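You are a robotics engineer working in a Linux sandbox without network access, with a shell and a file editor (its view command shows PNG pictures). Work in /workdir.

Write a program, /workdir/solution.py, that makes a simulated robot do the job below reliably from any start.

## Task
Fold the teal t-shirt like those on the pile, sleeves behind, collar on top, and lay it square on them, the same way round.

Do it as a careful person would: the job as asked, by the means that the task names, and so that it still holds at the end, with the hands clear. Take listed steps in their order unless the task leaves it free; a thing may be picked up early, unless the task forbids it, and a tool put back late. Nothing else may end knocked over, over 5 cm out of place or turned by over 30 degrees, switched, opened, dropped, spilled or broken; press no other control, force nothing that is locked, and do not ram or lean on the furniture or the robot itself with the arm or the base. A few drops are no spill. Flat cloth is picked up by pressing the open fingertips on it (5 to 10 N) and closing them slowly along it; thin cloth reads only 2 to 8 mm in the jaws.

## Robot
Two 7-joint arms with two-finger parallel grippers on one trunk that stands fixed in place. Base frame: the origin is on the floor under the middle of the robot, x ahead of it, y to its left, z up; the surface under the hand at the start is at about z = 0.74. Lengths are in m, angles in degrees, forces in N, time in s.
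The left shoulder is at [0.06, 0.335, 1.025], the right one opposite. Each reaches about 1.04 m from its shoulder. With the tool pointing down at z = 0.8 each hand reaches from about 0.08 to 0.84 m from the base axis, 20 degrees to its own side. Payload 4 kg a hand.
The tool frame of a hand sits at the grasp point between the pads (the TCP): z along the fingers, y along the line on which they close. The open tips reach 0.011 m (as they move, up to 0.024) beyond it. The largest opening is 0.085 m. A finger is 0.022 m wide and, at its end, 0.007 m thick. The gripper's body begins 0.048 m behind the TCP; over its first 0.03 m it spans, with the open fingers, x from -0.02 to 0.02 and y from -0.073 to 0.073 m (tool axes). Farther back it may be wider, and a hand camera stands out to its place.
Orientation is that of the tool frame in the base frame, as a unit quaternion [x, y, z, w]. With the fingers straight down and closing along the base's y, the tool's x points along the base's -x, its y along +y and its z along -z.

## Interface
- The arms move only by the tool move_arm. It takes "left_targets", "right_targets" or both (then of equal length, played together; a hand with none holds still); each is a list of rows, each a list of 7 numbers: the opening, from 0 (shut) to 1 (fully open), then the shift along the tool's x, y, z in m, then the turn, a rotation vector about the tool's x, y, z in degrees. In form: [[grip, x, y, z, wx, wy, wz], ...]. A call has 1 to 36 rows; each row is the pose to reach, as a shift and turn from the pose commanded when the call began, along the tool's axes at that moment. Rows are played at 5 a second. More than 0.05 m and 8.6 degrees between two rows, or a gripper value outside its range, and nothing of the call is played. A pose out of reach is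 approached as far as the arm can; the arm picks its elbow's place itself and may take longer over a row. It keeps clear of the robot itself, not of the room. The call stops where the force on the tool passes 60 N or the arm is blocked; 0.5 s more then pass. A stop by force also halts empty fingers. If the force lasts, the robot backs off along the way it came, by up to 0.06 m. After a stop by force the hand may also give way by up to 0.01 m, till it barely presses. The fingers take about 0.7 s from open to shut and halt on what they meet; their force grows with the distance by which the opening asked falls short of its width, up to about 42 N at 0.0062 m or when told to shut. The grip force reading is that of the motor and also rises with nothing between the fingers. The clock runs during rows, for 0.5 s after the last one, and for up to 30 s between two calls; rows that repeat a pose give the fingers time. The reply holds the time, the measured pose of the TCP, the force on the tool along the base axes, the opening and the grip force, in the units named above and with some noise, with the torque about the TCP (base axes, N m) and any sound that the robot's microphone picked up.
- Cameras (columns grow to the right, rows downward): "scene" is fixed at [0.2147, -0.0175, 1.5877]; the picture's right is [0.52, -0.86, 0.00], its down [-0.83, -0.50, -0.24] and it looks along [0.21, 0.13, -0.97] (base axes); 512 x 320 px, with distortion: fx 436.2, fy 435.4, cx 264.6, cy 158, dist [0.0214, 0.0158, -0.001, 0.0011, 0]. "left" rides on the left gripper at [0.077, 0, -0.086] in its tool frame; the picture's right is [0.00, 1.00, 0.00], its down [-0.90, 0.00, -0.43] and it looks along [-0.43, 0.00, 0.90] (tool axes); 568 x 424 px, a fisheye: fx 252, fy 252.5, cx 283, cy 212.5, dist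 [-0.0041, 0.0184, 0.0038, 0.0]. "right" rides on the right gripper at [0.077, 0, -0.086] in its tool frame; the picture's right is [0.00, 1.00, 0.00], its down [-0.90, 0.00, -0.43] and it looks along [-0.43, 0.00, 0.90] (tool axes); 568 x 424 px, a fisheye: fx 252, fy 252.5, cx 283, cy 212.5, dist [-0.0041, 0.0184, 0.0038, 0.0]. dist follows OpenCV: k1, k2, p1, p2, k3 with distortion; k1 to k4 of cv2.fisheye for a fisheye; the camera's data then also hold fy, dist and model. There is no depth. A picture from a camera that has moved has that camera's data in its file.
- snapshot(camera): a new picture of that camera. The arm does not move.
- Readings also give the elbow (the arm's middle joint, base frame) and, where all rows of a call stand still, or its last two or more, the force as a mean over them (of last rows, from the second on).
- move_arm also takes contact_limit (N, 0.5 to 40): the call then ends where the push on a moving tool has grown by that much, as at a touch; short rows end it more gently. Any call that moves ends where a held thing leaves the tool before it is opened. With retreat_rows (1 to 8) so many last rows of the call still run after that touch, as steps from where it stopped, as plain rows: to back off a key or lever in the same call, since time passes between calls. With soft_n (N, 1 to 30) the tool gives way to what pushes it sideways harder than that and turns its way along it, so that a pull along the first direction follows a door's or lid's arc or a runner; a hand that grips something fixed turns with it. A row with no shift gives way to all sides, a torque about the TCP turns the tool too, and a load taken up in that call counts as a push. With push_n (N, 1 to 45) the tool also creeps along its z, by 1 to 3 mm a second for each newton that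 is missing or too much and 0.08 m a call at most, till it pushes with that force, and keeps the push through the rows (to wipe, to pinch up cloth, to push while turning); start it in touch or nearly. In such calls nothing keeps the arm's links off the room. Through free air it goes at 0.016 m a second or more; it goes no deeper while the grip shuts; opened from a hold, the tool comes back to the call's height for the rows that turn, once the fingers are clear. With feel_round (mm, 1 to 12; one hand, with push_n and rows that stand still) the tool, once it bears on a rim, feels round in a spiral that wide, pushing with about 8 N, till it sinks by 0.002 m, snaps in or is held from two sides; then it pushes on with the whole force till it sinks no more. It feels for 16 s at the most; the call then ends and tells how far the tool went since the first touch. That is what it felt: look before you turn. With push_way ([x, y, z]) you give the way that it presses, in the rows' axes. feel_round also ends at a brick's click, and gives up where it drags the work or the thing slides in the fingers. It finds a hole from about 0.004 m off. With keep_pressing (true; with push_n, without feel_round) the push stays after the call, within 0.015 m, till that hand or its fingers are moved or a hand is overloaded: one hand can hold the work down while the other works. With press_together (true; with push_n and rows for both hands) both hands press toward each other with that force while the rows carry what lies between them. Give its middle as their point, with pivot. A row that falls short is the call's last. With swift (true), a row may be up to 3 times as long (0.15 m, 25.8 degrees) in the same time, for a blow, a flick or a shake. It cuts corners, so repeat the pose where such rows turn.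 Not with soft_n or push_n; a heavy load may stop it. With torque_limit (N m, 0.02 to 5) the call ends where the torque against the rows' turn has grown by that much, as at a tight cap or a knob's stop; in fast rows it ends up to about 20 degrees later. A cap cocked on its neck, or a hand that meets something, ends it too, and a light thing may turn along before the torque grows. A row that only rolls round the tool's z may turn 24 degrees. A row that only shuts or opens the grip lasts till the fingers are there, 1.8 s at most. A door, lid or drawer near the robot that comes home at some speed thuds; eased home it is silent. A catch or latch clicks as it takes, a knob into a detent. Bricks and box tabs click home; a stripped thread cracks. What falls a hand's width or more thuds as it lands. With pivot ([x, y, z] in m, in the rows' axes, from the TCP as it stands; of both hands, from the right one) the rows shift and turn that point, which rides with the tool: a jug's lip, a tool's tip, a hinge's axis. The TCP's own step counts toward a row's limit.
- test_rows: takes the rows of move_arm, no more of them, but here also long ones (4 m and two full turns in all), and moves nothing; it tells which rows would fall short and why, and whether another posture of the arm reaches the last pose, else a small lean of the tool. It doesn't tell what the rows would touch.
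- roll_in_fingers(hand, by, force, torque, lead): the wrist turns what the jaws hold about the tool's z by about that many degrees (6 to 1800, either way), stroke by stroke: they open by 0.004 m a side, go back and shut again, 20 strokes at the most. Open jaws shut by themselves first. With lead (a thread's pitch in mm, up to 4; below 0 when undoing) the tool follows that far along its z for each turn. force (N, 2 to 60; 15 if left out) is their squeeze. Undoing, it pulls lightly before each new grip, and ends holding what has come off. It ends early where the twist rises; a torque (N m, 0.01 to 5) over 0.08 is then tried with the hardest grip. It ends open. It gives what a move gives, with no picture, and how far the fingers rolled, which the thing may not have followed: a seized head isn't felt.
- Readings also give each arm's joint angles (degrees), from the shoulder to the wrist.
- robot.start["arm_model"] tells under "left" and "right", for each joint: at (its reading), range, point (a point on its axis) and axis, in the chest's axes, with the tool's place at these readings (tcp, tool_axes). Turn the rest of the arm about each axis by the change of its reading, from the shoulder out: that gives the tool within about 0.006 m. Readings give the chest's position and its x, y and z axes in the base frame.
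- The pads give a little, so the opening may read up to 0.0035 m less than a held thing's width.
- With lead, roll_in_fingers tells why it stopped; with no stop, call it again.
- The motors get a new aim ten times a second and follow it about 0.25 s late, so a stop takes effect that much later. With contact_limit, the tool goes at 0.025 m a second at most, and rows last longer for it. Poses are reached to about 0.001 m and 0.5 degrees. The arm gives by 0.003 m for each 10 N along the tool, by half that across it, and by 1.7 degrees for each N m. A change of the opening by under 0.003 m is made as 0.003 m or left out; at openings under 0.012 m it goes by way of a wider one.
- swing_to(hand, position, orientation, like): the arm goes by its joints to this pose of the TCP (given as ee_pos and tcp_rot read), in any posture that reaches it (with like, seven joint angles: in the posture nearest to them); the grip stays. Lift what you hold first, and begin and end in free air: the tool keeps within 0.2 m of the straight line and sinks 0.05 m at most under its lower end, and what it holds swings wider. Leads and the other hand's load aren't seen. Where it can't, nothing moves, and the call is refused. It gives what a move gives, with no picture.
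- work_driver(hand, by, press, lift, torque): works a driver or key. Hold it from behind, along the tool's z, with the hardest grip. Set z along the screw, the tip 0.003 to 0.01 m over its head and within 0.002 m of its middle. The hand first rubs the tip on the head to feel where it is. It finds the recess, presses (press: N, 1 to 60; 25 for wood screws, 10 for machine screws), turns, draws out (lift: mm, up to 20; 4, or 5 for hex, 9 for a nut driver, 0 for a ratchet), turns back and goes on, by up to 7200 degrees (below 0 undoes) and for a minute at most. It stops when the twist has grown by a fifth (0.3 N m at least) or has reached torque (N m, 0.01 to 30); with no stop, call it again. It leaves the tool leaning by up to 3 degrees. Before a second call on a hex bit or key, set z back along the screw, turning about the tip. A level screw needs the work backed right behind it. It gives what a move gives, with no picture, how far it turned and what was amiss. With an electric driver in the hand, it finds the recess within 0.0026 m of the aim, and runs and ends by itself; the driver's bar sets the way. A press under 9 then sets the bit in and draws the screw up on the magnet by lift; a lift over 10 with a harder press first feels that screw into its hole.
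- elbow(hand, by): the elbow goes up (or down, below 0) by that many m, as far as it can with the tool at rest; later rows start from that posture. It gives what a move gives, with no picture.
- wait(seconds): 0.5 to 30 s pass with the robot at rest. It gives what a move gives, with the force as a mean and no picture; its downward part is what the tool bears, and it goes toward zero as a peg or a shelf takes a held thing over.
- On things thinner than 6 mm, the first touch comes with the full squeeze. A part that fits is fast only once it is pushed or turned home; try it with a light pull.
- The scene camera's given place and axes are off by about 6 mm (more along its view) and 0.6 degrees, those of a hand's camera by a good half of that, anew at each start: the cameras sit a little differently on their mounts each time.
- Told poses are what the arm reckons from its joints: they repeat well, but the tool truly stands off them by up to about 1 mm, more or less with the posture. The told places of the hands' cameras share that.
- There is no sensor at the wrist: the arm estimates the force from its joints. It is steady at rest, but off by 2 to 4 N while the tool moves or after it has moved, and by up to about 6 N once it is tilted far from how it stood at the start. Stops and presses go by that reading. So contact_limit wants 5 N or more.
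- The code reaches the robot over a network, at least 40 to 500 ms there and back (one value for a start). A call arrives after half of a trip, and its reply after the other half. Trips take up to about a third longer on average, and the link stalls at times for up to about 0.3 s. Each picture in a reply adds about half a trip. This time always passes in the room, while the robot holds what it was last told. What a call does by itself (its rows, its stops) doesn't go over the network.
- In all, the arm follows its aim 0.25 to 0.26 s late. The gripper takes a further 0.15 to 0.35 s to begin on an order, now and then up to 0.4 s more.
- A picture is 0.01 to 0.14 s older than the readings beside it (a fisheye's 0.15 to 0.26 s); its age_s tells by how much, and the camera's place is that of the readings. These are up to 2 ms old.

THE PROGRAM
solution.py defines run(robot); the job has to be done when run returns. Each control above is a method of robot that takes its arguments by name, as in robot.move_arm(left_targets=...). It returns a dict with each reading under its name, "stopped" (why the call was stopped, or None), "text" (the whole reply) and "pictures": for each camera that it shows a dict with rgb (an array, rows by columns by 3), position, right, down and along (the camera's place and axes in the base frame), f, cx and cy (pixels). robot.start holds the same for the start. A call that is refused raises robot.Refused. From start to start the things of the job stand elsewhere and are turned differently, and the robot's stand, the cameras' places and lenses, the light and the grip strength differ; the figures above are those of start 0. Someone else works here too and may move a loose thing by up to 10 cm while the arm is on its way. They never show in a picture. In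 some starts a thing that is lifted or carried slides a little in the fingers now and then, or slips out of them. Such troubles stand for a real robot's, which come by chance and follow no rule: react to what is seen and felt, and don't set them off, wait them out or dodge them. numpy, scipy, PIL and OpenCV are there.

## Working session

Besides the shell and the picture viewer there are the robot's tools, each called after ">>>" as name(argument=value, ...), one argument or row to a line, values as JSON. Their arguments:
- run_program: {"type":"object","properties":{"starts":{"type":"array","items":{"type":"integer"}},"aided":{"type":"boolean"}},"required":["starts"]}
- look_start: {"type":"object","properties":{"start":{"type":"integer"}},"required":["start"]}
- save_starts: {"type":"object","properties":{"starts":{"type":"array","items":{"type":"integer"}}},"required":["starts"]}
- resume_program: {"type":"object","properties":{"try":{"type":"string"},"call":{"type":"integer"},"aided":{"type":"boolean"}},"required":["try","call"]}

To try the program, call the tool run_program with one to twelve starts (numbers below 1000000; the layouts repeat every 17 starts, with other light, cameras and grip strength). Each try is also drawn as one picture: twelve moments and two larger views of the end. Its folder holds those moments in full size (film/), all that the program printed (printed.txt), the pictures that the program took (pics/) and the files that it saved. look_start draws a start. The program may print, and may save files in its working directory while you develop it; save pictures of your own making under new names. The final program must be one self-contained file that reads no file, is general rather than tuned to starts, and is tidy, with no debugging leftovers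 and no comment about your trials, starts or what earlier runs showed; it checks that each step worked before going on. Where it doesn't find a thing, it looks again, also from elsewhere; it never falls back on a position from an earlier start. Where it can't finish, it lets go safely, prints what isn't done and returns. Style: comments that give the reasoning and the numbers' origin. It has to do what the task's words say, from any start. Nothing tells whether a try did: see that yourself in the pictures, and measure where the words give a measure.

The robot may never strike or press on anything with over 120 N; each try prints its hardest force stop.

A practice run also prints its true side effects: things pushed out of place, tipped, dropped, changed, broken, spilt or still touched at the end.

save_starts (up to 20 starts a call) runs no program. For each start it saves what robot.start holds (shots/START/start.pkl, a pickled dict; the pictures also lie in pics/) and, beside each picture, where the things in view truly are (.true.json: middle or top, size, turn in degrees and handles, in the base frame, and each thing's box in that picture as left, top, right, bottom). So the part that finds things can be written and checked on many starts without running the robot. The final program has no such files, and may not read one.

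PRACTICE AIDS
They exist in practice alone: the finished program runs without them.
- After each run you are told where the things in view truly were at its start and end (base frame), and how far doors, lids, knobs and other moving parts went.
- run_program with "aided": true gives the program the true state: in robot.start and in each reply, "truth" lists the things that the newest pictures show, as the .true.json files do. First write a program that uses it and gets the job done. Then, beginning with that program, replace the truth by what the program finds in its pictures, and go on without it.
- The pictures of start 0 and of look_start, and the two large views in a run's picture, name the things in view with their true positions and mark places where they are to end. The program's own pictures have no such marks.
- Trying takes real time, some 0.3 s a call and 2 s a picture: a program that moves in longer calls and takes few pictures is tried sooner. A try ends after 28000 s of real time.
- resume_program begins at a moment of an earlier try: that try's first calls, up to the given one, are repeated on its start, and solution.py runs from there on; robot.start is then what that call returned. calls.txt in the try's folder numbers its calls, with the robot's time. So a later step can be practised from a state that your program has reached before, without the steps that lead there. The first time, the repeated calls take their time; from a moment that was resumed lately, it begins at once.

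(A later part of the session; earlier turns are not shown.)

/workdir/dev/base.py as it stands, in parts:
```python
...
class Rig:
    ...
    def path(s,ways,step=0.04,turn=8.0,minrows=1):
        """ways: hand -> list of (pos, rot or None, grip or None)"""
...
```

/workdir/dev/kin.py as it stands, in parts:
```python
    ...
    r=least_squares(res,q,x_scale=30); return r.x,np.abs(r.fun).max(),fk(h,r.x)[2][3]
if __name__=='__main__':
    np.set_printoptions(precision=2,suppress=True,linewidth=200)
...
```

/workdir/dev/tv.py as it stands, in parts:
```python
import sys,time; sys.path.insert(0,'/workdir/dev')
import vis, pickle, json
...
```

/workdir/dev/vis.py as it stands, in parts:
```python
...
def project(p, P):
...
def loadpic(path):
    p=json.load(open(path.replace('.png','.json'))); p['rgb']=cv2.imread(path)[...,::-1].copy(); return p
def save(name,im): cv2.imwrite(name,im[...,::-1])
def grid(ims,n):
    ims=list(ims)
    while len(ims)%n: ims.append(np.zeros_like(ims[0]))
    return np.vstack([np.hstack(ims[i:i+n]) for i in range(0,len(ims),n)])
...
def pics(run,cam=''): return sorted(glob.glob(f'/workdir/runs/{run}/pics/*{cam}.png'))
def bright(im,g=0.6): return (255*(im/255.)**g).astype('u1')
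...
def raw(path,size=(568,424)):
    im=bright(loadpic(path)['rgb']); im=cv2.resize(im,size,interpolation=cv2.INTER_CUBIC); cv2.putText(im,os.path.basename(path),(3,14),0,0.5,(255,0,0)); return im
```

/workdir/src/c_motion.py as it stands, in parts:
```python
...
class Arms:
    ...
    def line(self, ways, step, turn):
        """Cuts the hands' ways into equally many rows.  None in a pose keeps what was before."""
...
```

```bash
cd /workdir; cat dev/vis.py; for k in 1 2; do echo == $k; tail -n 25 runs/006_start$k/log.txt | cut -c1-260; tail -n 12 runs/006_start$k/printed.txt | cut -c1-300; done
```

```text
import numpy as np, cv2, pickle, json
def project(p, P):
    d = np.asarray(P,float) - np.asarray(p['position'],float)
    x = d@np.asarray(p['right']); y = d@np.asarray(p['down']); z = d@np.asarray(p['along'])
    k = p['dist']
    if p['model']=='fisheye':
        r = np.hypot(x,y)+1e-12; th=np.arctan2(r,z); t2=th*th
        td = th*(1+t2*(k[0]+t2*(k[1]+t2*(k[2]+t2*k[3]))))
        u,v = x/r*td, y/r*td
        ok = th<1.2
    else:
        ok = z>0.05
        z=np.maximum(z,0.05)
        a,b=x/z,y/z; r2=a*a+b*b
        g=1+r2*(k[0]+r2*(k[1]+r2*k[4]))
        u=a*g+2*k[2]*a*b+k[3]*(r2+2*a*a); v=b*g+k[2]*(r2+2*b*b)+2*k[3]*a*b
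    return p['f']*u+p['cx'], p['fy']*v+p['cy'], ok
def ortho(p, z, x0=0.1,x1=0.95,y0=-0.75,y1=0.6,res=0.002):
    xs=np.arange(x1,x0,-res); ys=np.arange(y1,y0,-res)
    X,Y=np.meshgrid(xs,ys,indexing='ij')
    u,v,ok=project(p,np.stack([X,Y,np.full_like(X,z)],-1))
    u[~ok]=-10
    return cv2.remap(p['rgb'],u.astype('f4'),v.astype('f4'),cv2.INTER_CUBIC)
def loadpic(path):
    p=json.load(open(path.replace('.png','.json'))); p['rgb']=cv2.imread(path)[...,::-1].copy(); return p
def save(name,im): cv2.imwrite(name,im[...,::-1])
def grid(ims,n):
    ims=list(ims)
    while len(ims)%n: ims.append(np.zeros_like(ims[0]))
    return np.vstack([np.hstack(ims[i:i+n]) for i in range(0,len(ims),n)])
import glob,os
def gridlines(im,x1,y1,res,step=0.05):
    im=im.copy(); h,w=im.shape[:2]
    for x in np.arange(0.1,1.0,step):
        r=int(round((x1-x)/res))
        if 0<=r<h: cv2.line(im,(0,r),(8,r),(0,0,255),1); cv2.putText(im,f'{x:.2f}',(9,r+4),0,0.35,(0,0,255))
    for y in np.arange(-0.9,0.61,step):
        c=int(round((y1-y)/res))
        if 0<=c<w: cv2.line(im,(c,0),(c,8),(0,0,255),1); cv2.putText(im,f'{y:.2f}',(c-14,18),0,0.35,(0,0,255))
    return im
def pics(run,cam=''): return sorted(glob.glob(f'/workdir/runs/{run}/pics/*{cam}.png'))
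def bright(im,g=0.6): return (255*(im/255.)**g).astype('u1')
def top(path,z,x0,x1,y0,y1,res=0.001): return gridlines(bright(ortho(loadpic(path),z,x0,x1,y0,y1,res)),x1,y1,res)
def raw(path,size=(568,424)):
    im=bright(loadpic(path)['rgb']); im=cv2.resize(im,size,interpolation=cv2.INTER_CUBIC); cv2.putText(im,os.path.basename(path),(3,14),0,0.5,(255,0,0)); return im
== 1
  t=66.0 | l [0.587, 0.169, 0.914] F[0.8, 1.0, -1.8] w0.0341 g0.0 q[51, 70, 98, 77, -74, 104, -170] | r [0.47, -0.006, 0.977] F[1.5, -0.3, -1.8] w0.0341 g0.0 q[13, 31, -31, 84, 7, 61, -134] 
  t=68.3 | l [0.588, 0.17, 0.968] F[1.0, 0.7, 0.3] w0.0852 g0.1 q[46, 70, 107, 70, -80, 117, -175] | r [0.467, -0.068, 1.034] F[2.0, 1.0, -0.1] w0.0852 g0.0 q[7, 25, -32, 81, 6, 72, -131]  left hand out of reach, approached as far as the arm can: row 3 (row 3:
NOT ARRIVED time_s: 68.3
left_ee_pos: [0.5883, 0.1697, 0.9676]
left_tcp_rot: [-0.202, 0.978, -0.037, -0.032]
left_ft_force: [1.0, 0.7, 0.3]
left_wrist_torque: [-0.08, 0.11, 0.03]
left_grip_width: 0.0852
left_gripper_force: 0.1
left_joint angles: [45.8, 70.3, 107.4, 69.5, -79.7, 117.3, -175.3]
left_elbow: [0.3468, 0.0539, 1.1611]
left hand out of reach, approached as far as the arm can: row 3 (row 3: joint 6, 7 at its end (1 is at the shoulder); short by 0.011 m and 2.0 degrees)
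right_ee_pos: [0.4672, -0.0675, 1.0345]
right_tcp_rot: [-0.688, 0.721, 0.054, 0.053]
right_ft_force: [2.0, 1.0, -0.1]
right_wrist_torque: [-0.08, 0.21, -0.04]
right_grip_width: 0.0852
right_gripper_force: 0.0
right_joint angles: [6.8, 25.0, -32.4, 81.4, 6.5, 71.9, -130.6]
right_elbow: [0.2349, -0.3159, 1.4072]
left joints allow a turn about the tool's z of: [360.0, 0.0]
right joints allow a turn about the tool's z of: [50.0, -350.0]
chest position: [-0.0001, 0.0001, 1.025]
chest axes: [[1.0, 0.0, 0.0], [0.0, 1.0, 0.0], [0.0, 0.0, 1.0]]
TRUTH end {'centre': [0.524, 0.147, 0.742], 'top_z': 0.748, 'own_corners': [[0.289, 0.309, 0.742], [0.296, -0.024, 0.742], [0.644, -0.103, 0.743], [0.634, 0.402, 0.743]], 'lies_open': 1.0, 'neck': [0.727, 0.151, 0.742]}
== 2
NOT ARRIVED time_s: 68.6
left_ee_pos: [0.4858, 0.1952, 1.0796]
left_tcp_rot: [-0.228, 0.971, -0.032, -0.067]
left_ft_force: [0.3, -1.1, -2.3]
left_wrist_torque: [0.1, 0.2, 0.1]
left_grip_width: 0.0
left_gripper_force: 18.6
left_joint angles: [53.8, 50.7, 102.5, 74.4, -54.5, 117.8, -175.4]
left_elbow: [0.265, 0.072, 1.2857]
left hand out of reach, approached as far as the arm can: row 1 (row 1: joint 6, 7 at its end (1 is at the shoulder); short by 0.012 m and 0.0 degrees)
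right_ee_pos: [0.4998, -0.1376, 0.9896]
right_tcp_rot: [-0.692, 0.714, 0.072, 0.074]
right_ft_force: [-0.3, -0.4, 0.9]
right_wrist_torque: [0.18, -0.05, 0.11]
right_grip_width: 0.0
right_gripper_force: 19.2
right_joint angles: [-4.4, 26.6, -31.2, 88.2, 3.0, 63.6, -116.4]
right_elbow: [0.2441, -0.3509, 1.4031]
left joints allow a turn about the tool's z of: [360.0, 0.0]
right joints allow a turn about the tool's z of: [70.0, -340.0]
chest position: [0.0001, -0.0002, 1.025]
chest axes: [[1.0, 0.0, 0.0], [0.0, 1.0, 0.0], [0.0, 0.0, 1.0]]
hardest press of base, trunk or arm so far: 63 N
stops so far: 1
TRUTH end {'centre': [0.508, 0.054, 0.745], 'top_z': 0.759, 'own_corners': [[0.28, 0.113, 0.742], [0.272, -0.066, 0.742], [0.613, -0.168, 0.742], [0.62, 0.078, 0.741]], 'lies_open': 0.76, 'neck': [0.71, 0.078, 0.742]}
```

```bash
cd /workdir; for k in 1 2; do echo == $k; grep -v '^left_\|^right_\|^chest\|joints allow' runs/006_start$k/log.txt | head -n 32 | cut -c1-330; done
```

```text
== 1
START 1 {'wh': 0.087, 'wc': 0.087, 'V': 0.058, 'o3': 0.55, 'F3': 8, 'a0': (12, 12), 'pull': 0.001, 'more': 0, 'bcost': 1.0, 'fw': 0.1, 'u3': 0.212, 'steps': 5, 'rel': 'sweep', 'zrel': 0.015}
  t=2.6 | l [0.494, 0.181, 1.124] F[1.4, -0.6, -0.3] w0.0852 g0.0 q[47, 34, 62, 60, -29, 109, -175] | r [0.493, -0.12, 1.124] F[2.0, 1.4, -0.8] w0.0852 g0.0 q[16, 31, -16, 52, 4, 105, 151] 
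shirt [0.2896304  0.13904989] 1.2705406452546697 pile [ 0.49094553 -0.36881967] -15.350474681958644
order ('left', 'right') cost 107 clear 0.11
order ('right', 'left') cost 61 clear 0.061
  t=6.4 | l [0.602, 0.209, 0.964] F[0.5, 1.4, -1.0] w0.0355 g0.1 q[40, 46, 58, 70, -38, 84, -167] | r [0.4, 0.053, 0.974] F[1.6, 0.6, -0.6] w0.0355 g0.0 q[36, 34, -18, 74, 7, 75, 127]  right hand out of reach, approached as far as the arm can: row 6 (row 6: the arm would meet the other arm; short by 0.021 m and 0.0 degrees)
NOT ARRIVED time_s: 6.4
right hand out of reach, approached as far as the arm can: row 6 (row 6: the arm would meet the other arm; short by 0.021 m and 0.0 degrees)
  t=9.7 | l [0.602, 0.21, 0.941] F[0.3, 0.1, 1.6] w0.0 g27.4 q[40, 47, 57, 72, -38, 81, -166] | r [0.398, 0.053, 0.941] F[-0.2, -0.1, -0.5] w0.0 g25.1 q[36, 36, -18, 78, 8, 70, 126] 
PINCH [(0.0, 25.1), (0.0, 27.4)]
  t=14.1 | l [0.655, 0.218, 0.858] F[0.4, 0.2, 0.3] w0.0 g26.9 q[28, 50, 36, 71, -30, 64, -172] | r [0.352, 0.132, 0.871] F[2.6, 0.7, -1.2] w0.0 g25.6 q[31, 54, -54, 77, 41, 71, 95]  right hand out of reach, approached as far as the arm can: row 5 (row 5: the arm would meet the other arm; short by 0.019 m and 0.0 degrees)
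NOT ARRIVED time_s: 14.1
right hand out of reach, approached as far as the arm can: row 5 (row 5: the arm would meet the other arm; short by 0.019 m and 0.0 degrees)
  t=15.8 | l [0.66, 0.201, 0.863] F[-0.4, 0.2, -0.4] w0.0 g26.8 q[29, 51, 35, 69, -28, 65, -176] | r [0.346, 0.122, 0.876] F[1.2, 0.3, -2.4] w0.0 g25.2 q[38, 45, -34, 80, 24, 63, 105]  left hand out of reach, approached as far as the arm can: row 1 (row 1: the arm would meet the other arm; short by 0.004 m and 0.0 degrees)
NOT ARRIVED time_s: 15.8
left hand out of reach, approached as far as the arm can: row 1 (row 1: the arm would meet the other arm; short by 0.004 m and 0.0 degrees)
  t=17.6 | l [0.66, 0.202, 0.879] F[0.3, 0.9, -0.8] w0.03 g0.2 q[29, 50, 35, 68, -28, 67, -176] | r [0.346, 0.122, 0.878] F[1.4, -0.2, -1.3] w0.03 g0.0 q[38, 45, -34, 80, 24, 64, 106]  right hand out of reach, approached as far as the arm can: row 2 (row 2: the arm would meet the other arm; short by 0.013 m and 0.0 degrees)
NOT ARRIVED time_s: 17.6
right hand out of reach, approached as far as the arm can: row 2 (row 2: the arm would meet the other arm; short by 0.013 m and 0.0 degrees)
  t=20.0 | l [0.64, 0.198, 0.914] F[0.0, -1.0, 0.3] w0.0852 g0.1 q[32, 47, 39, 68, -28, 72, -175] | r [0.35, 0.117, 0.89] F[0.4, -0.6, -0.6] w0.0852 g0.1 q[48, 40, -15, 80, 9, 62, 118]  right hand out of reach, approached as far as the arm can: row 2 (row 2: the arm would meet the other arm; short by 0.038 m and 1.0 degrees)
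NOT ARRIVED time_s: 20.0
right hand out of reach, approached as far as the arm can: row 2 (row 2: the arm would meet the other arm; short by 0.038 m and 1.0 degrees)
after1 [0.29001883 0.14596152] 0.010279016619790582 (np.float64(0.612014203580966), np.float64(0.8398025958390257)) [0.154 0.156 0.168 0.258 0.147] [0.167 0.165 0.169 0.246 0.154]
order ('left', 'right') cost 93 clear 0.121
order ('right', 'left') cost 52 clear 0.069
  t=22.2 | l [0.642, 0.192, 0.909] F[1.2, -0.4, 0.1] w0.0355 g0.1 q[32, 47, 39, 67, -29, 72, -176] | r [0.339, 0.102, 0.874] F[0.0, 0.9, -1.6] w0.036 g0.0 q[48, 39, -14, 85, 9, 58, 117]  left hand out of reach, approached as far as the arm can: row 1 (row 1: the arm would meet the other arm; short by 0.035 m and 1.0 degrees)
NOT ARRIVED time_s: 22.2
left hand out of reach, approached as far as the arm can: row 1 (row 1: the arm would meet the other arm; short by 0.035 m and 1.0 degrees)
  t=26.1 | l [0.643, 0.192, 0.875] F[0.2, 1.3, 0.4] w0.0 g28.0 q[32, 50, 38, 70, -30, 68, -175] | r [0.339, 0.102, 0.842] F[-0.1, -1.6, 0.8] w0.0 g27.3 q[48, 41, -14, 88, 10, 53, 116] 
PINCH [(0.0, 27.3), (0.0, 28.0)]
  t=29.9 | l [0.669, 0.137, 0.838] F[0.6, 0.8, -1.1] w0.0 g28.3 q[37, 60, 49, 59, -43, 75, -175] | r [0.322, 0.085, 0.819] F[0.7, 0.1, -1.2] w0.0 g27.4 q[76, 42, 31, 95, -28, 51, 147]  left hand out of reach, approached as far as the arm can: row 3 (row 3: the arm would meet the other arm; short by 0.008 m and 0.0 degrees)
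NOT ARRIVED time_s: 29.9
== 2
START 2 {'wh': 0.087, 'wc': 0.087, 'V': 0.058, 'o3': 0.55, 'F3': 8, 'a0': (12, 12), 'pull': 0.001, 'more': 0, 'bcost': 1.0, 'fw': 0.1, 'u3': 0.212, 'steps': 5, 'rel': 'pat', 'zrel': 0.015}
  t=1.9 | l [0.493, 0.18, 1.124] F[0.1, -0.5, -3.5] w0.0853 g0.1 q[47, 33, 62, 60, -29, 109, -176] | r [0.494, -0.12, 1.123] F[0.8, 0.2, -1.0] w0.0853 g0.0 q[7, 34, -37, 52, 15, 106, 143] 
shirt [0.27893202 0.07489616] -3.7163007852306578 pile [ 0.40091247 -0.43432085] 10.437052748342893
order ('left', 'right') cost 44 clear 0.15
order ('right', 'left') cost 60 clear 0.081
  t=5.8 | l [0.304, 0.161, 0.769] F[1.6, -0.7, -1.4] w0.0353 g0.1 q[77, 46, 62, 136, -69, 43, -139] | r [0.681, 0.136, 0.772] F[0.6, -0.5, 0.7] w0.036 g0.1 q[38, 71, -19, 42, 42, 57, 115] 
  t=14.6 | l [0.305, 0.16, 0.766] F[0.8, -2.7, 6.5] w0.005 g3.3 q[76, 46, 61, 136, -70, 42, -137] | r [0.685, 0.136, 0.768] F[-0.5, -1.4, 7.2] w0.0036 g22.6 q[38, 72, -18, 41, 42, 57, 114] 
PINCH [(0.005, 3.3), (0.0036, 22.6)]
  t=18.9 | l [0.288, -0.02, 0.934] F[0.3, -1.4, -1.4] w0.0047 g3.0 q[99, 78, 122, 103, -69, 117, -163] | r [0.674, -0.044, 0.932] F[-1.1, -0.5, 1.2] w0.0036 g22.9 q[19, 44, -24, 70, 39, 54, 123] 
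  t=21.7 | l [0.3, 0.171, 0.775] F[1.6, -1.7, -0.2] w0.005 g2.8 q[84, 79, 100, 137, -75, 89, -122] | r [0.685, 0.146, 0.773] F[-0.5, 0.4, 2.2] w0.0036 g23.5 q[39, 72, -19, 38, 42, 59, 116] 
  t=23.7 | l [0.3, 0.172, 0.835] F[1.0, -1.9, -1.5] w0.0299 g0.1 q[86, 72, 109, 134, -64, 90, -125] | r [0.686, 0.146, 0.832] F[0.4, 0.1, 0.6] w0.0295 g0.0 q[39, 69, -20, 35, 40, 64, 119] 
  t=27.0 | l [0.494, 0.181, 1.122] F[0.5, -0.8, -1.0] w0.0853 g0.0 q[52, 43, 88, 61, -44, 117, -164] | r [0.494, -0.12, 1.122] F[0.5, -0.3, 0.4] w0.085 g0.1 q[8, 34, -36, 52, 14, 105, 143] 
after1 [0.28014626 0.09485942] -2.857089140973386 (np.float64(0.8545646394729653), np.float64(0.7747562357980152)) [0.085 0.086 0.086 0.083 0.083] [0.163 0.163 0.163 0.24  0.142]
order ('left', 'right') cost 52 clear 0.144
order ('right', 'left') cost 48 clear 0.09
  t=29.8 | l [0.608, 0.064, 0.939] F[0.0, -1.9, -0.5] w0.0356 g0.0 q[51, 61, 76, 57, -58, 96, -175] | r [0.381, -0.048, 0.952] F[0.2, -0.2, -0.3] w0.036 g0.0 q[15, 28, -37, 94, 15, 66, 123]  left hand out of reach, approached as far as the arm can: row 6 (row 6: the arm would meet the other arm; short by 0.021 m and 1.0 degrees)
NOT ARRIVED time_s: 29.8
left hand out of reach, approached as far as the arm can: row 6 (row 6: the arm would meet the other arm; short by 0.021 m and 1.0 degrees)
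right hand out of reach, approached as far as the arm can: row 6 (row 6: the arm would meet the other arm; short by 0.036 m and 1.0 degrees)
  t=33.6 | l [0.608, 0.067, 0.886] F[0.5, -2.0, -0.7] w0.0 g18.1 q[52, 64, 74, 62, -60, 91, -173] | r [0.386, -0.052, 0.914] F[0.8, -1.0, -0.6] w0.0 g18.8 q[15, 30, -36, 99, 18, 59, 121] 
PINCH [(0.0, 18.8), (0.0, 18.1)]
  t=34.5 | l [0.613, 0.063, 0.88] F[0.0, -2.4, -0.8] w0.0 g18.7 q[52, 65, 74, 61, -60, 90, -173] | r [0.392, -0.055, 0.909] F[0.8, -0.2, -0.5] w0.0 g18.4 q[15, 31, -35, 99, 18, 58, 119] stopped in row 2 (right hand): the arm was blocked (hand on the other arm); the commanded pose is now the measured one
NOT ARRIVED time_s: 34.5
the right wrist leant on something, up to 60 N
hardest press of base, trunk or arm so far: 63 N
stops so far: 1
stopped in row 2 (right hand): the arm was blocked (hand on the other arm); the commanded pose is now the measured one
  t=35.7 | l [0.62, 0.069, 0.881] F[-0.7, -2.1, -1.6] w0.0 g18.5 q[50, 62, 68, 60, -55, 87, -175] | r [0.392, -0.054, 0.909] F[0.9, 0.0, -0.4] w0.0 g19.1 q[15, 31, -35, 99, 18, 58, 119]  right hand out of reach, approached as far as the arm can: row 1 (row 1: the arm would meet the other arm; short by 0.023 m and 0.0 degrees)
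NOT ARRIVED time_s: 35.7
right hand out of reach, approached as far as the arm can: row 1 (row 1: the arm would meet the other arm; short by 0.023 m and 0.0 degrees)
the left forearm leant on something, up to 4 N
hardest press of base, trunk or arm so far: 63 N
```

```bash
cd /workdir; for k in 0 3 4 5 6 7 9 11 12 13; do echo == $k; grep  'PINCH\|STRIP\|^UP\|^OVER\|TRUTH end\|NOT ARR\|hardest\|^shirt' runs/006_start$k/log.txt | cut -c1-300; done
```

```text
== 0
shirt [ 0.2665693  -0.02897268] 5.169875728718466 pile [ 0.40994821 -0.35171707] 28.409858914303186
PINCH [(0.0044, 8.8), (0.0032, 42.0)]
PINCH [(0.0053, 6.1), (0.0053, 5.3)]
STRIP [ 0.26456411 -0.02782492] 5.500597055106425 (np.float64(0.8819202980303549), np.float64(0.7643200003989543)) [0.088 0.087 0.086 0.087 0.09 ] [0.085 0.087 0.088 0.087 0.085] [0.173 0.174 0.174 0.174 0.175]
PINCH [(0.0076, 37.6), (0.0064, 17.7)]
UP [0.0071, 0.0064]
OVER [0.0071, 0.0048]
TRUTH end {'centre': [0.396, -0.349, 0.795], 'top_z': 0.818, 'own_corners': [[0.453, -0.261, 0.791], [0.501, -0.376, 0.793], [0.429, -0.297, 0.803], [0.405, -0.303, 0.805]], 'lies_open': 0.28, 'neck': [0.487, -0.287, 0.785]}
== 3
shirt [0.26597025 0.03720473] -4.735560367876019 pile [ 0.4232405  -0.44307586] -2.352811567673257
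PINCH [(0.0047, 7.3), (0.0043, 6.4)]
PINCH [(0.0043, 7.9), (0.0028, 39.2)]
STRIP [0.26819465 0.03854111] -4.207871376319019 (np.float64(0.9063150947816541), np.float64(0.7858566554067085)) [0.088 0.087 0.088 0.09  0.09 ] [0.087 0.088 0.09  0.091 0.092] [0.175 0.175 0.178 0.181 0.182]
PINCH [(0.0077, 18.3), (0.0065, 9.9)]
UP [0.0077, 0.0065]
OVER [0.0071, 0.0065]
TRUTH end {'centre': [0.413, -0.437, 0.796], 'top_z': 0.819, 'own_corners': [[0.487, -0.41, 0.793], [0.494, -0.497, 0.795], [0.484, -0.436, 0.791], [0.454, -0.453, 0.799]], 'lies_open': 0.3, 'neck': [0.526, -0.443, 0.783]}
== 4
shirt [ 0.32803403 -0.06092123] 27.23980506755038 pile [ 0.4310367  -0.43191578] 11.936590098838877
PINCH [(0.0036, 38.9), (0.0026, 38.8)]
PINCH [(0.0056, 4.6), (0.0033, 39.4)]
STRIP [ 0.3255658  -0.06471601] 28.137451645666232 (np.float64(0.7637798208806424), np.float64(0.7370823323824527)) [0.087 0.09  0.092 0.094 0.097] [0.089 0.089 0.091 0.093 0.09 ] [0.176 0.179 0.183 0.187 0.187]
PINCH [(0.0063, 7.0), (0.0059, 7.2)]
UP [0.0056, 0.0036]
OVER [0.0036, 0.0036]
TRUTH end {'centre': [0.432, -0.437, 0.789], 'top_z': 0.812, 'own_corners': [[0.503, -0.315, 0.776], [0.512, -0.521, 0.756], [0.53, -0.466, 0.784], [0.475, -0.429, 0.792]], 'lies_open': 0.35, 'neck': [0.538, -0.393, 0.783]}
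== 5
shirt [0.25167881 0.02241453] 9.272559793902843 pile [ 0.42040427 -0.40374651] -23.65156979256534
PINCH [(0.0048, 4.9), (0.0048, 4.5)]
PINCH [(0.0053, 4.3), (0.0053, 4.3)]
STRIP [0.24551675 0.02020355] 10.36338181962654 (np.float64(0.8682647666533818), np.float64(0.783173990490175)) [0.092 0.088 0.086 0.086 0.089] [0.088 0.088 0.087 0.088 0.088] [0.18  0.176 0.173 0.174 0.177]
PINCH [(0.008, 13.2), (0.0069, 12.7)]
UP [0.0071, 0.0064]
OVER [0.0069, 0.0064]
TRUTH end {'centre': [0.406, -0.402, 0.795], 'top_z': 0.817, 'own_corners': [[0.516, -0.388, 0.789], [0.475, -0.479, 0.788], [0.471, -0.399, 0.805], [0.454, -0.415, 0.789]], 'lies_open': 0.28, 'neck': [0.501, -0.445, 0.784]}
== 6
shirt [ 0.27032941 -0.0011543 ] -2.1216540512023414 pile [ 0.46678064 -0.45602344] 19.516341148801388
PINCH [(0.0051, 5.9), (0.0047, 4.5)]
PINCH [(0.0051, 5.1), (0.0044, 34.1)]
STRIP [0.26568388 0.00547914] -2.2724348126240557 (np.float64(0.864732133467101), np.float64(0.7684623198965477)) [0.086 0.084 0.084 0.086 0.091] [0.084 0.084 0.085 0.086 0.087] [0.17  0.168 0.169 0.172 0.178]
PINCH [(0.008, 13.2), (0.008, 22.1)]
UP [0.0072, 0.008]
OVER [0.0072, 0.0076]
TRUTH end {'centre': [0.455, -0.464, 0.796], 'top_z': 0.818, 'own_corners': [[0.527, -0.413, 0.793], [0.527, -0.484, 0.796], [0.509, -0.411, 0.802], [0.511, -0.45, 0.795]], 'lies_open': 0.28, 'neck': [0.562, -0.428, 0.783]}
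== 7
shirt [0.24724283 0.03605491] 1.361971617809587 pile [ 0.41018825 -0.45896086] -10.778088584762429
PINCH [(0.0032, 43.9), (0.006, 4.5)]
PINCH [(0.0052, 6.3), (0.0027, 44.0)]
STRIP [0.24425183 0.03532961] 2.4860611282862806 (np.float64(0.889158932837911), np.float64(0.7305973274708545)) [0.091 0.089 0.091 0.089 0.09 ] [0.089 0.09  0.09  0.09  0.085] [0.18  0.179 0.181 0.179 0.175]
PINCH [(0.0076, 13.9), (0.0064, 23.1)]
UP [0.0072, 0.006]
OVER [0.0072, 0.006]
TRUTH end {'centre': [0.392, -0.457, 0.797], 'top_z': 0.819, 'own_corners': [[0.454, -0.458, 0.792], [0.462, -0.502, 0.793], [0.458, -0.421, 0.806], [0.436, -0.472, 0.792]], 'lies_open': 0.28, 'neck': [0.503, -0.488, 0.783]}
== 9
shirt [ 0.25534558 -0.00863365] 13.687706792363798 pile [ 0.36284025 -0.43417858] 15.75413611240981
PINCH [(0.0053, 3.2), (0.0053, 3.6)]
PINCH [(0.0059, 3.7), (0.0063, 3.1)]
STRIP [ 0.2528853  -0.01797814] 16.19105341017419 (np.float64(0.8861524163577159), np.float64(0.7720249109639891)) [0.089 0.088 0.088 0.089 0.089] [0.086 0.089 0.091 0.091 0.091] [0.175 0.177 0.179 0.18  0.18 ]
PINCH [(0.0076, 5.2), (0.0079, 5.3)]
UP [0.0063, 0.0073]
OVER [0.0063, 0.0069]
TRUTH end {'centre': [0.355, -0.428, 0.794], 'top_z': 0.817, 'own_corners': [[0.425, -0.347, 0.792], [0.457, -0.486, 0.796], [0.405, -0.414, 0.803], [0.416, -0.41, 0.792]], 'lies_open': 0.3, 'neck': [0.459, -0.404, 0.783]}
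== 11
shirt [ 0.29519311 -0.07530805] 22.022602035899865 pile [ 0.42231013 -0.35406523] -25.61391565054018
PINCH [(0.0048, 6.5), (0.0048, 4.6)]
PINCH [(0.006, 5.3), (0.0053, 3.9)]
STRIP [ 0.28919986 -0.07023185] 21.959676941169278 (np.float64(0.9113564147886791), np.float64(0.7762362951660541)) [0.081 0.081 0.081 0.08  0.082] [0.082 0.081 0.081 0.081 0.082] [0.163 0.162 0.162 0.161 0.164]
PINCH [(0.008, 14.6), (0.008, 10.6)]
UP [0.0069, 0.008]
OVER [0.006, 0.0076]
TRUTH end {'centre': [0.416, -0.348, 0.796], 'top_z': 0.821, 'own_corners': [[0.514, -0.35, 0.805], [0.468, -0.425, 0.791], [0.478, -0.332, 0.804], [0.477, -0.312, 0.814]], 'lies_open': 0.27, 'neck': [0.516, -0.403, 0.784]}
== 12
shirt [ 0.26737169 -0.03268287] 3.034476038118868 pile [ 0.41737916 -0.36660753] -32.106411136867564
PINCH [(0.0044, 7.7), (0.0032, 41.3)]
PINCH [(0.0036, 41.7), (0.0048, 4.3)]
STRIP [ 0.2681883 -0.0297511] 4.117373786840034 (np.float64(0.7718191812130801), np.float64(0.7844448349545844)) [0.083 0.085 0.086 0.085 0.09 ] [0.084 0.083 0.084 0.084 0.084] [0.167 0.168 0.17  0.169 0.174]
PINCH [(0.0068, 22.7), (0.0068, 20.3)]
UP [0.0068, 0.0064]
OVER [0.0064, 0.0064]
TRUTH end {'centre': [0.399, -0.36, 0.794], 'top_z': 0.816, 'own_corners': [[0.498, -0.367, 0.802], [0.462, -0.447, 0.789], [0.465, -0.353, 0.802], [0.447, -0.409, 0.787]], 'lies_open': 0.28, 'neck': [0.484, -0.427, 0.79]}
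== 13
shirt [0.30201683 0.07105455] 7.119764412147504 pile [ 0.45398527 -0.32803954] 31.971790561203704
PINCH [(0.0043, 10.6), (0.0032, 41.9)]
PINCH [(0.0048, 8.5), (0.0048, 6.4)]
STRIP [0.30333379 0.07392154] 8.130692083146613 (np.float64(0.7780037741194451), np.float64(0.8049962859774348)) [0.093 0.091 0.09  0.091 0.09 ] [0.091 0.092 0.093 0.091 0.09 ] [0.184 0.183 0.183 0.182 0.18 ]
PINCH [(0.0076, 18.0), (0.0064, 16.4)]
UP [0.0071, 0.0064]
OVER [0.0069, 0.0064]
TRUTH end {'centre': [0.439, -0.334, 0.797], 'top_z': 0.818, 'own_corners': [[0.497, -0.261, 0.789], [0.55, -0.347, 0.789], [0.459, -0.27, 0.806], [0.48, -0.317, 0.79]], 'lies_open': 0.28, 'neck': [0.533, -0.267, 0.783]}
```

```bash
cd /workdir; cat > dev/endview.py <<'EOF'
import sys,re; sys.path.insert(0,'/workdir/dev')
from vis import *
def framed(path,cx,cy,yaw,z,hu=0.16,hv=0.14,res=0.0008,g=0.6):
    p=loadpic(path); us=np.arange(hu,-hu,-res); vs=np.arange(hv,-hv,-res)
    U,V=np.meshgrid(us,vs,indexing='ij'); c,s=np.cos(np.radians(yaw)),np.sin(np.radians(yaw))
    u,v,ok=project(p,np.stack([cx+U*c-V*s,cy+U*s+V*c,np.full_like(U,z)],-1)); u[~ok]=-10
    im=bright(cv2.remap(p['rgb'],u.astype('f4'),v.astype('f4'),cv2.INTER_CUBIC),g)
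    return im
def box(im,a,b,hu=0.16,hv=0.14,res=0.0008,col=(255,0,0)):
    im=im.copy()
    for su in (-1,1):
        for sv in (-1,1):
            r=int((hu-su*a)/res); c=int((hv-sv*b)/res)
            cv2.line(im,(c,r),(c+sv*15,r),col,1); cv2.line(im,(c,r),(c,r+su*15),col,1)
    return im
if __name__=='__main__':
    batch=sys.argv[1]; ks=sys.argv[2:]
    ims=[];sides=[]
    for k in ks:
        run=f'{batch}_start{k}'
        L=open(f'/workdir/runs/{run}/log.txt').read()
        m=re.search(r'pile \[\s*(\S+)\s+(\S+?)\s*\] (\S+)',L); cx,cy,yaw=map(float,m.groups())
        im=box(framed(pics(run,'right')[-1],cx,cy,yaw,0.795),0.1145,0.0945); cv2.putText(im,k,(3,14),0,0.5,(255,0,0)); ims.append(im)
        sides.append(cv2.resize(raw(pics(run,'left')[-1])[60:330,60:520],None,fx=1.1,fy=1.1))
    save('/tmp/a.png',grid(ims,5)); save('/tmp/b.png',grid(sides,3))
EOF
python3 dev/endview.py 006 0 3 4 5 6 7 9 11 12 13
```

```text
(no output)
```

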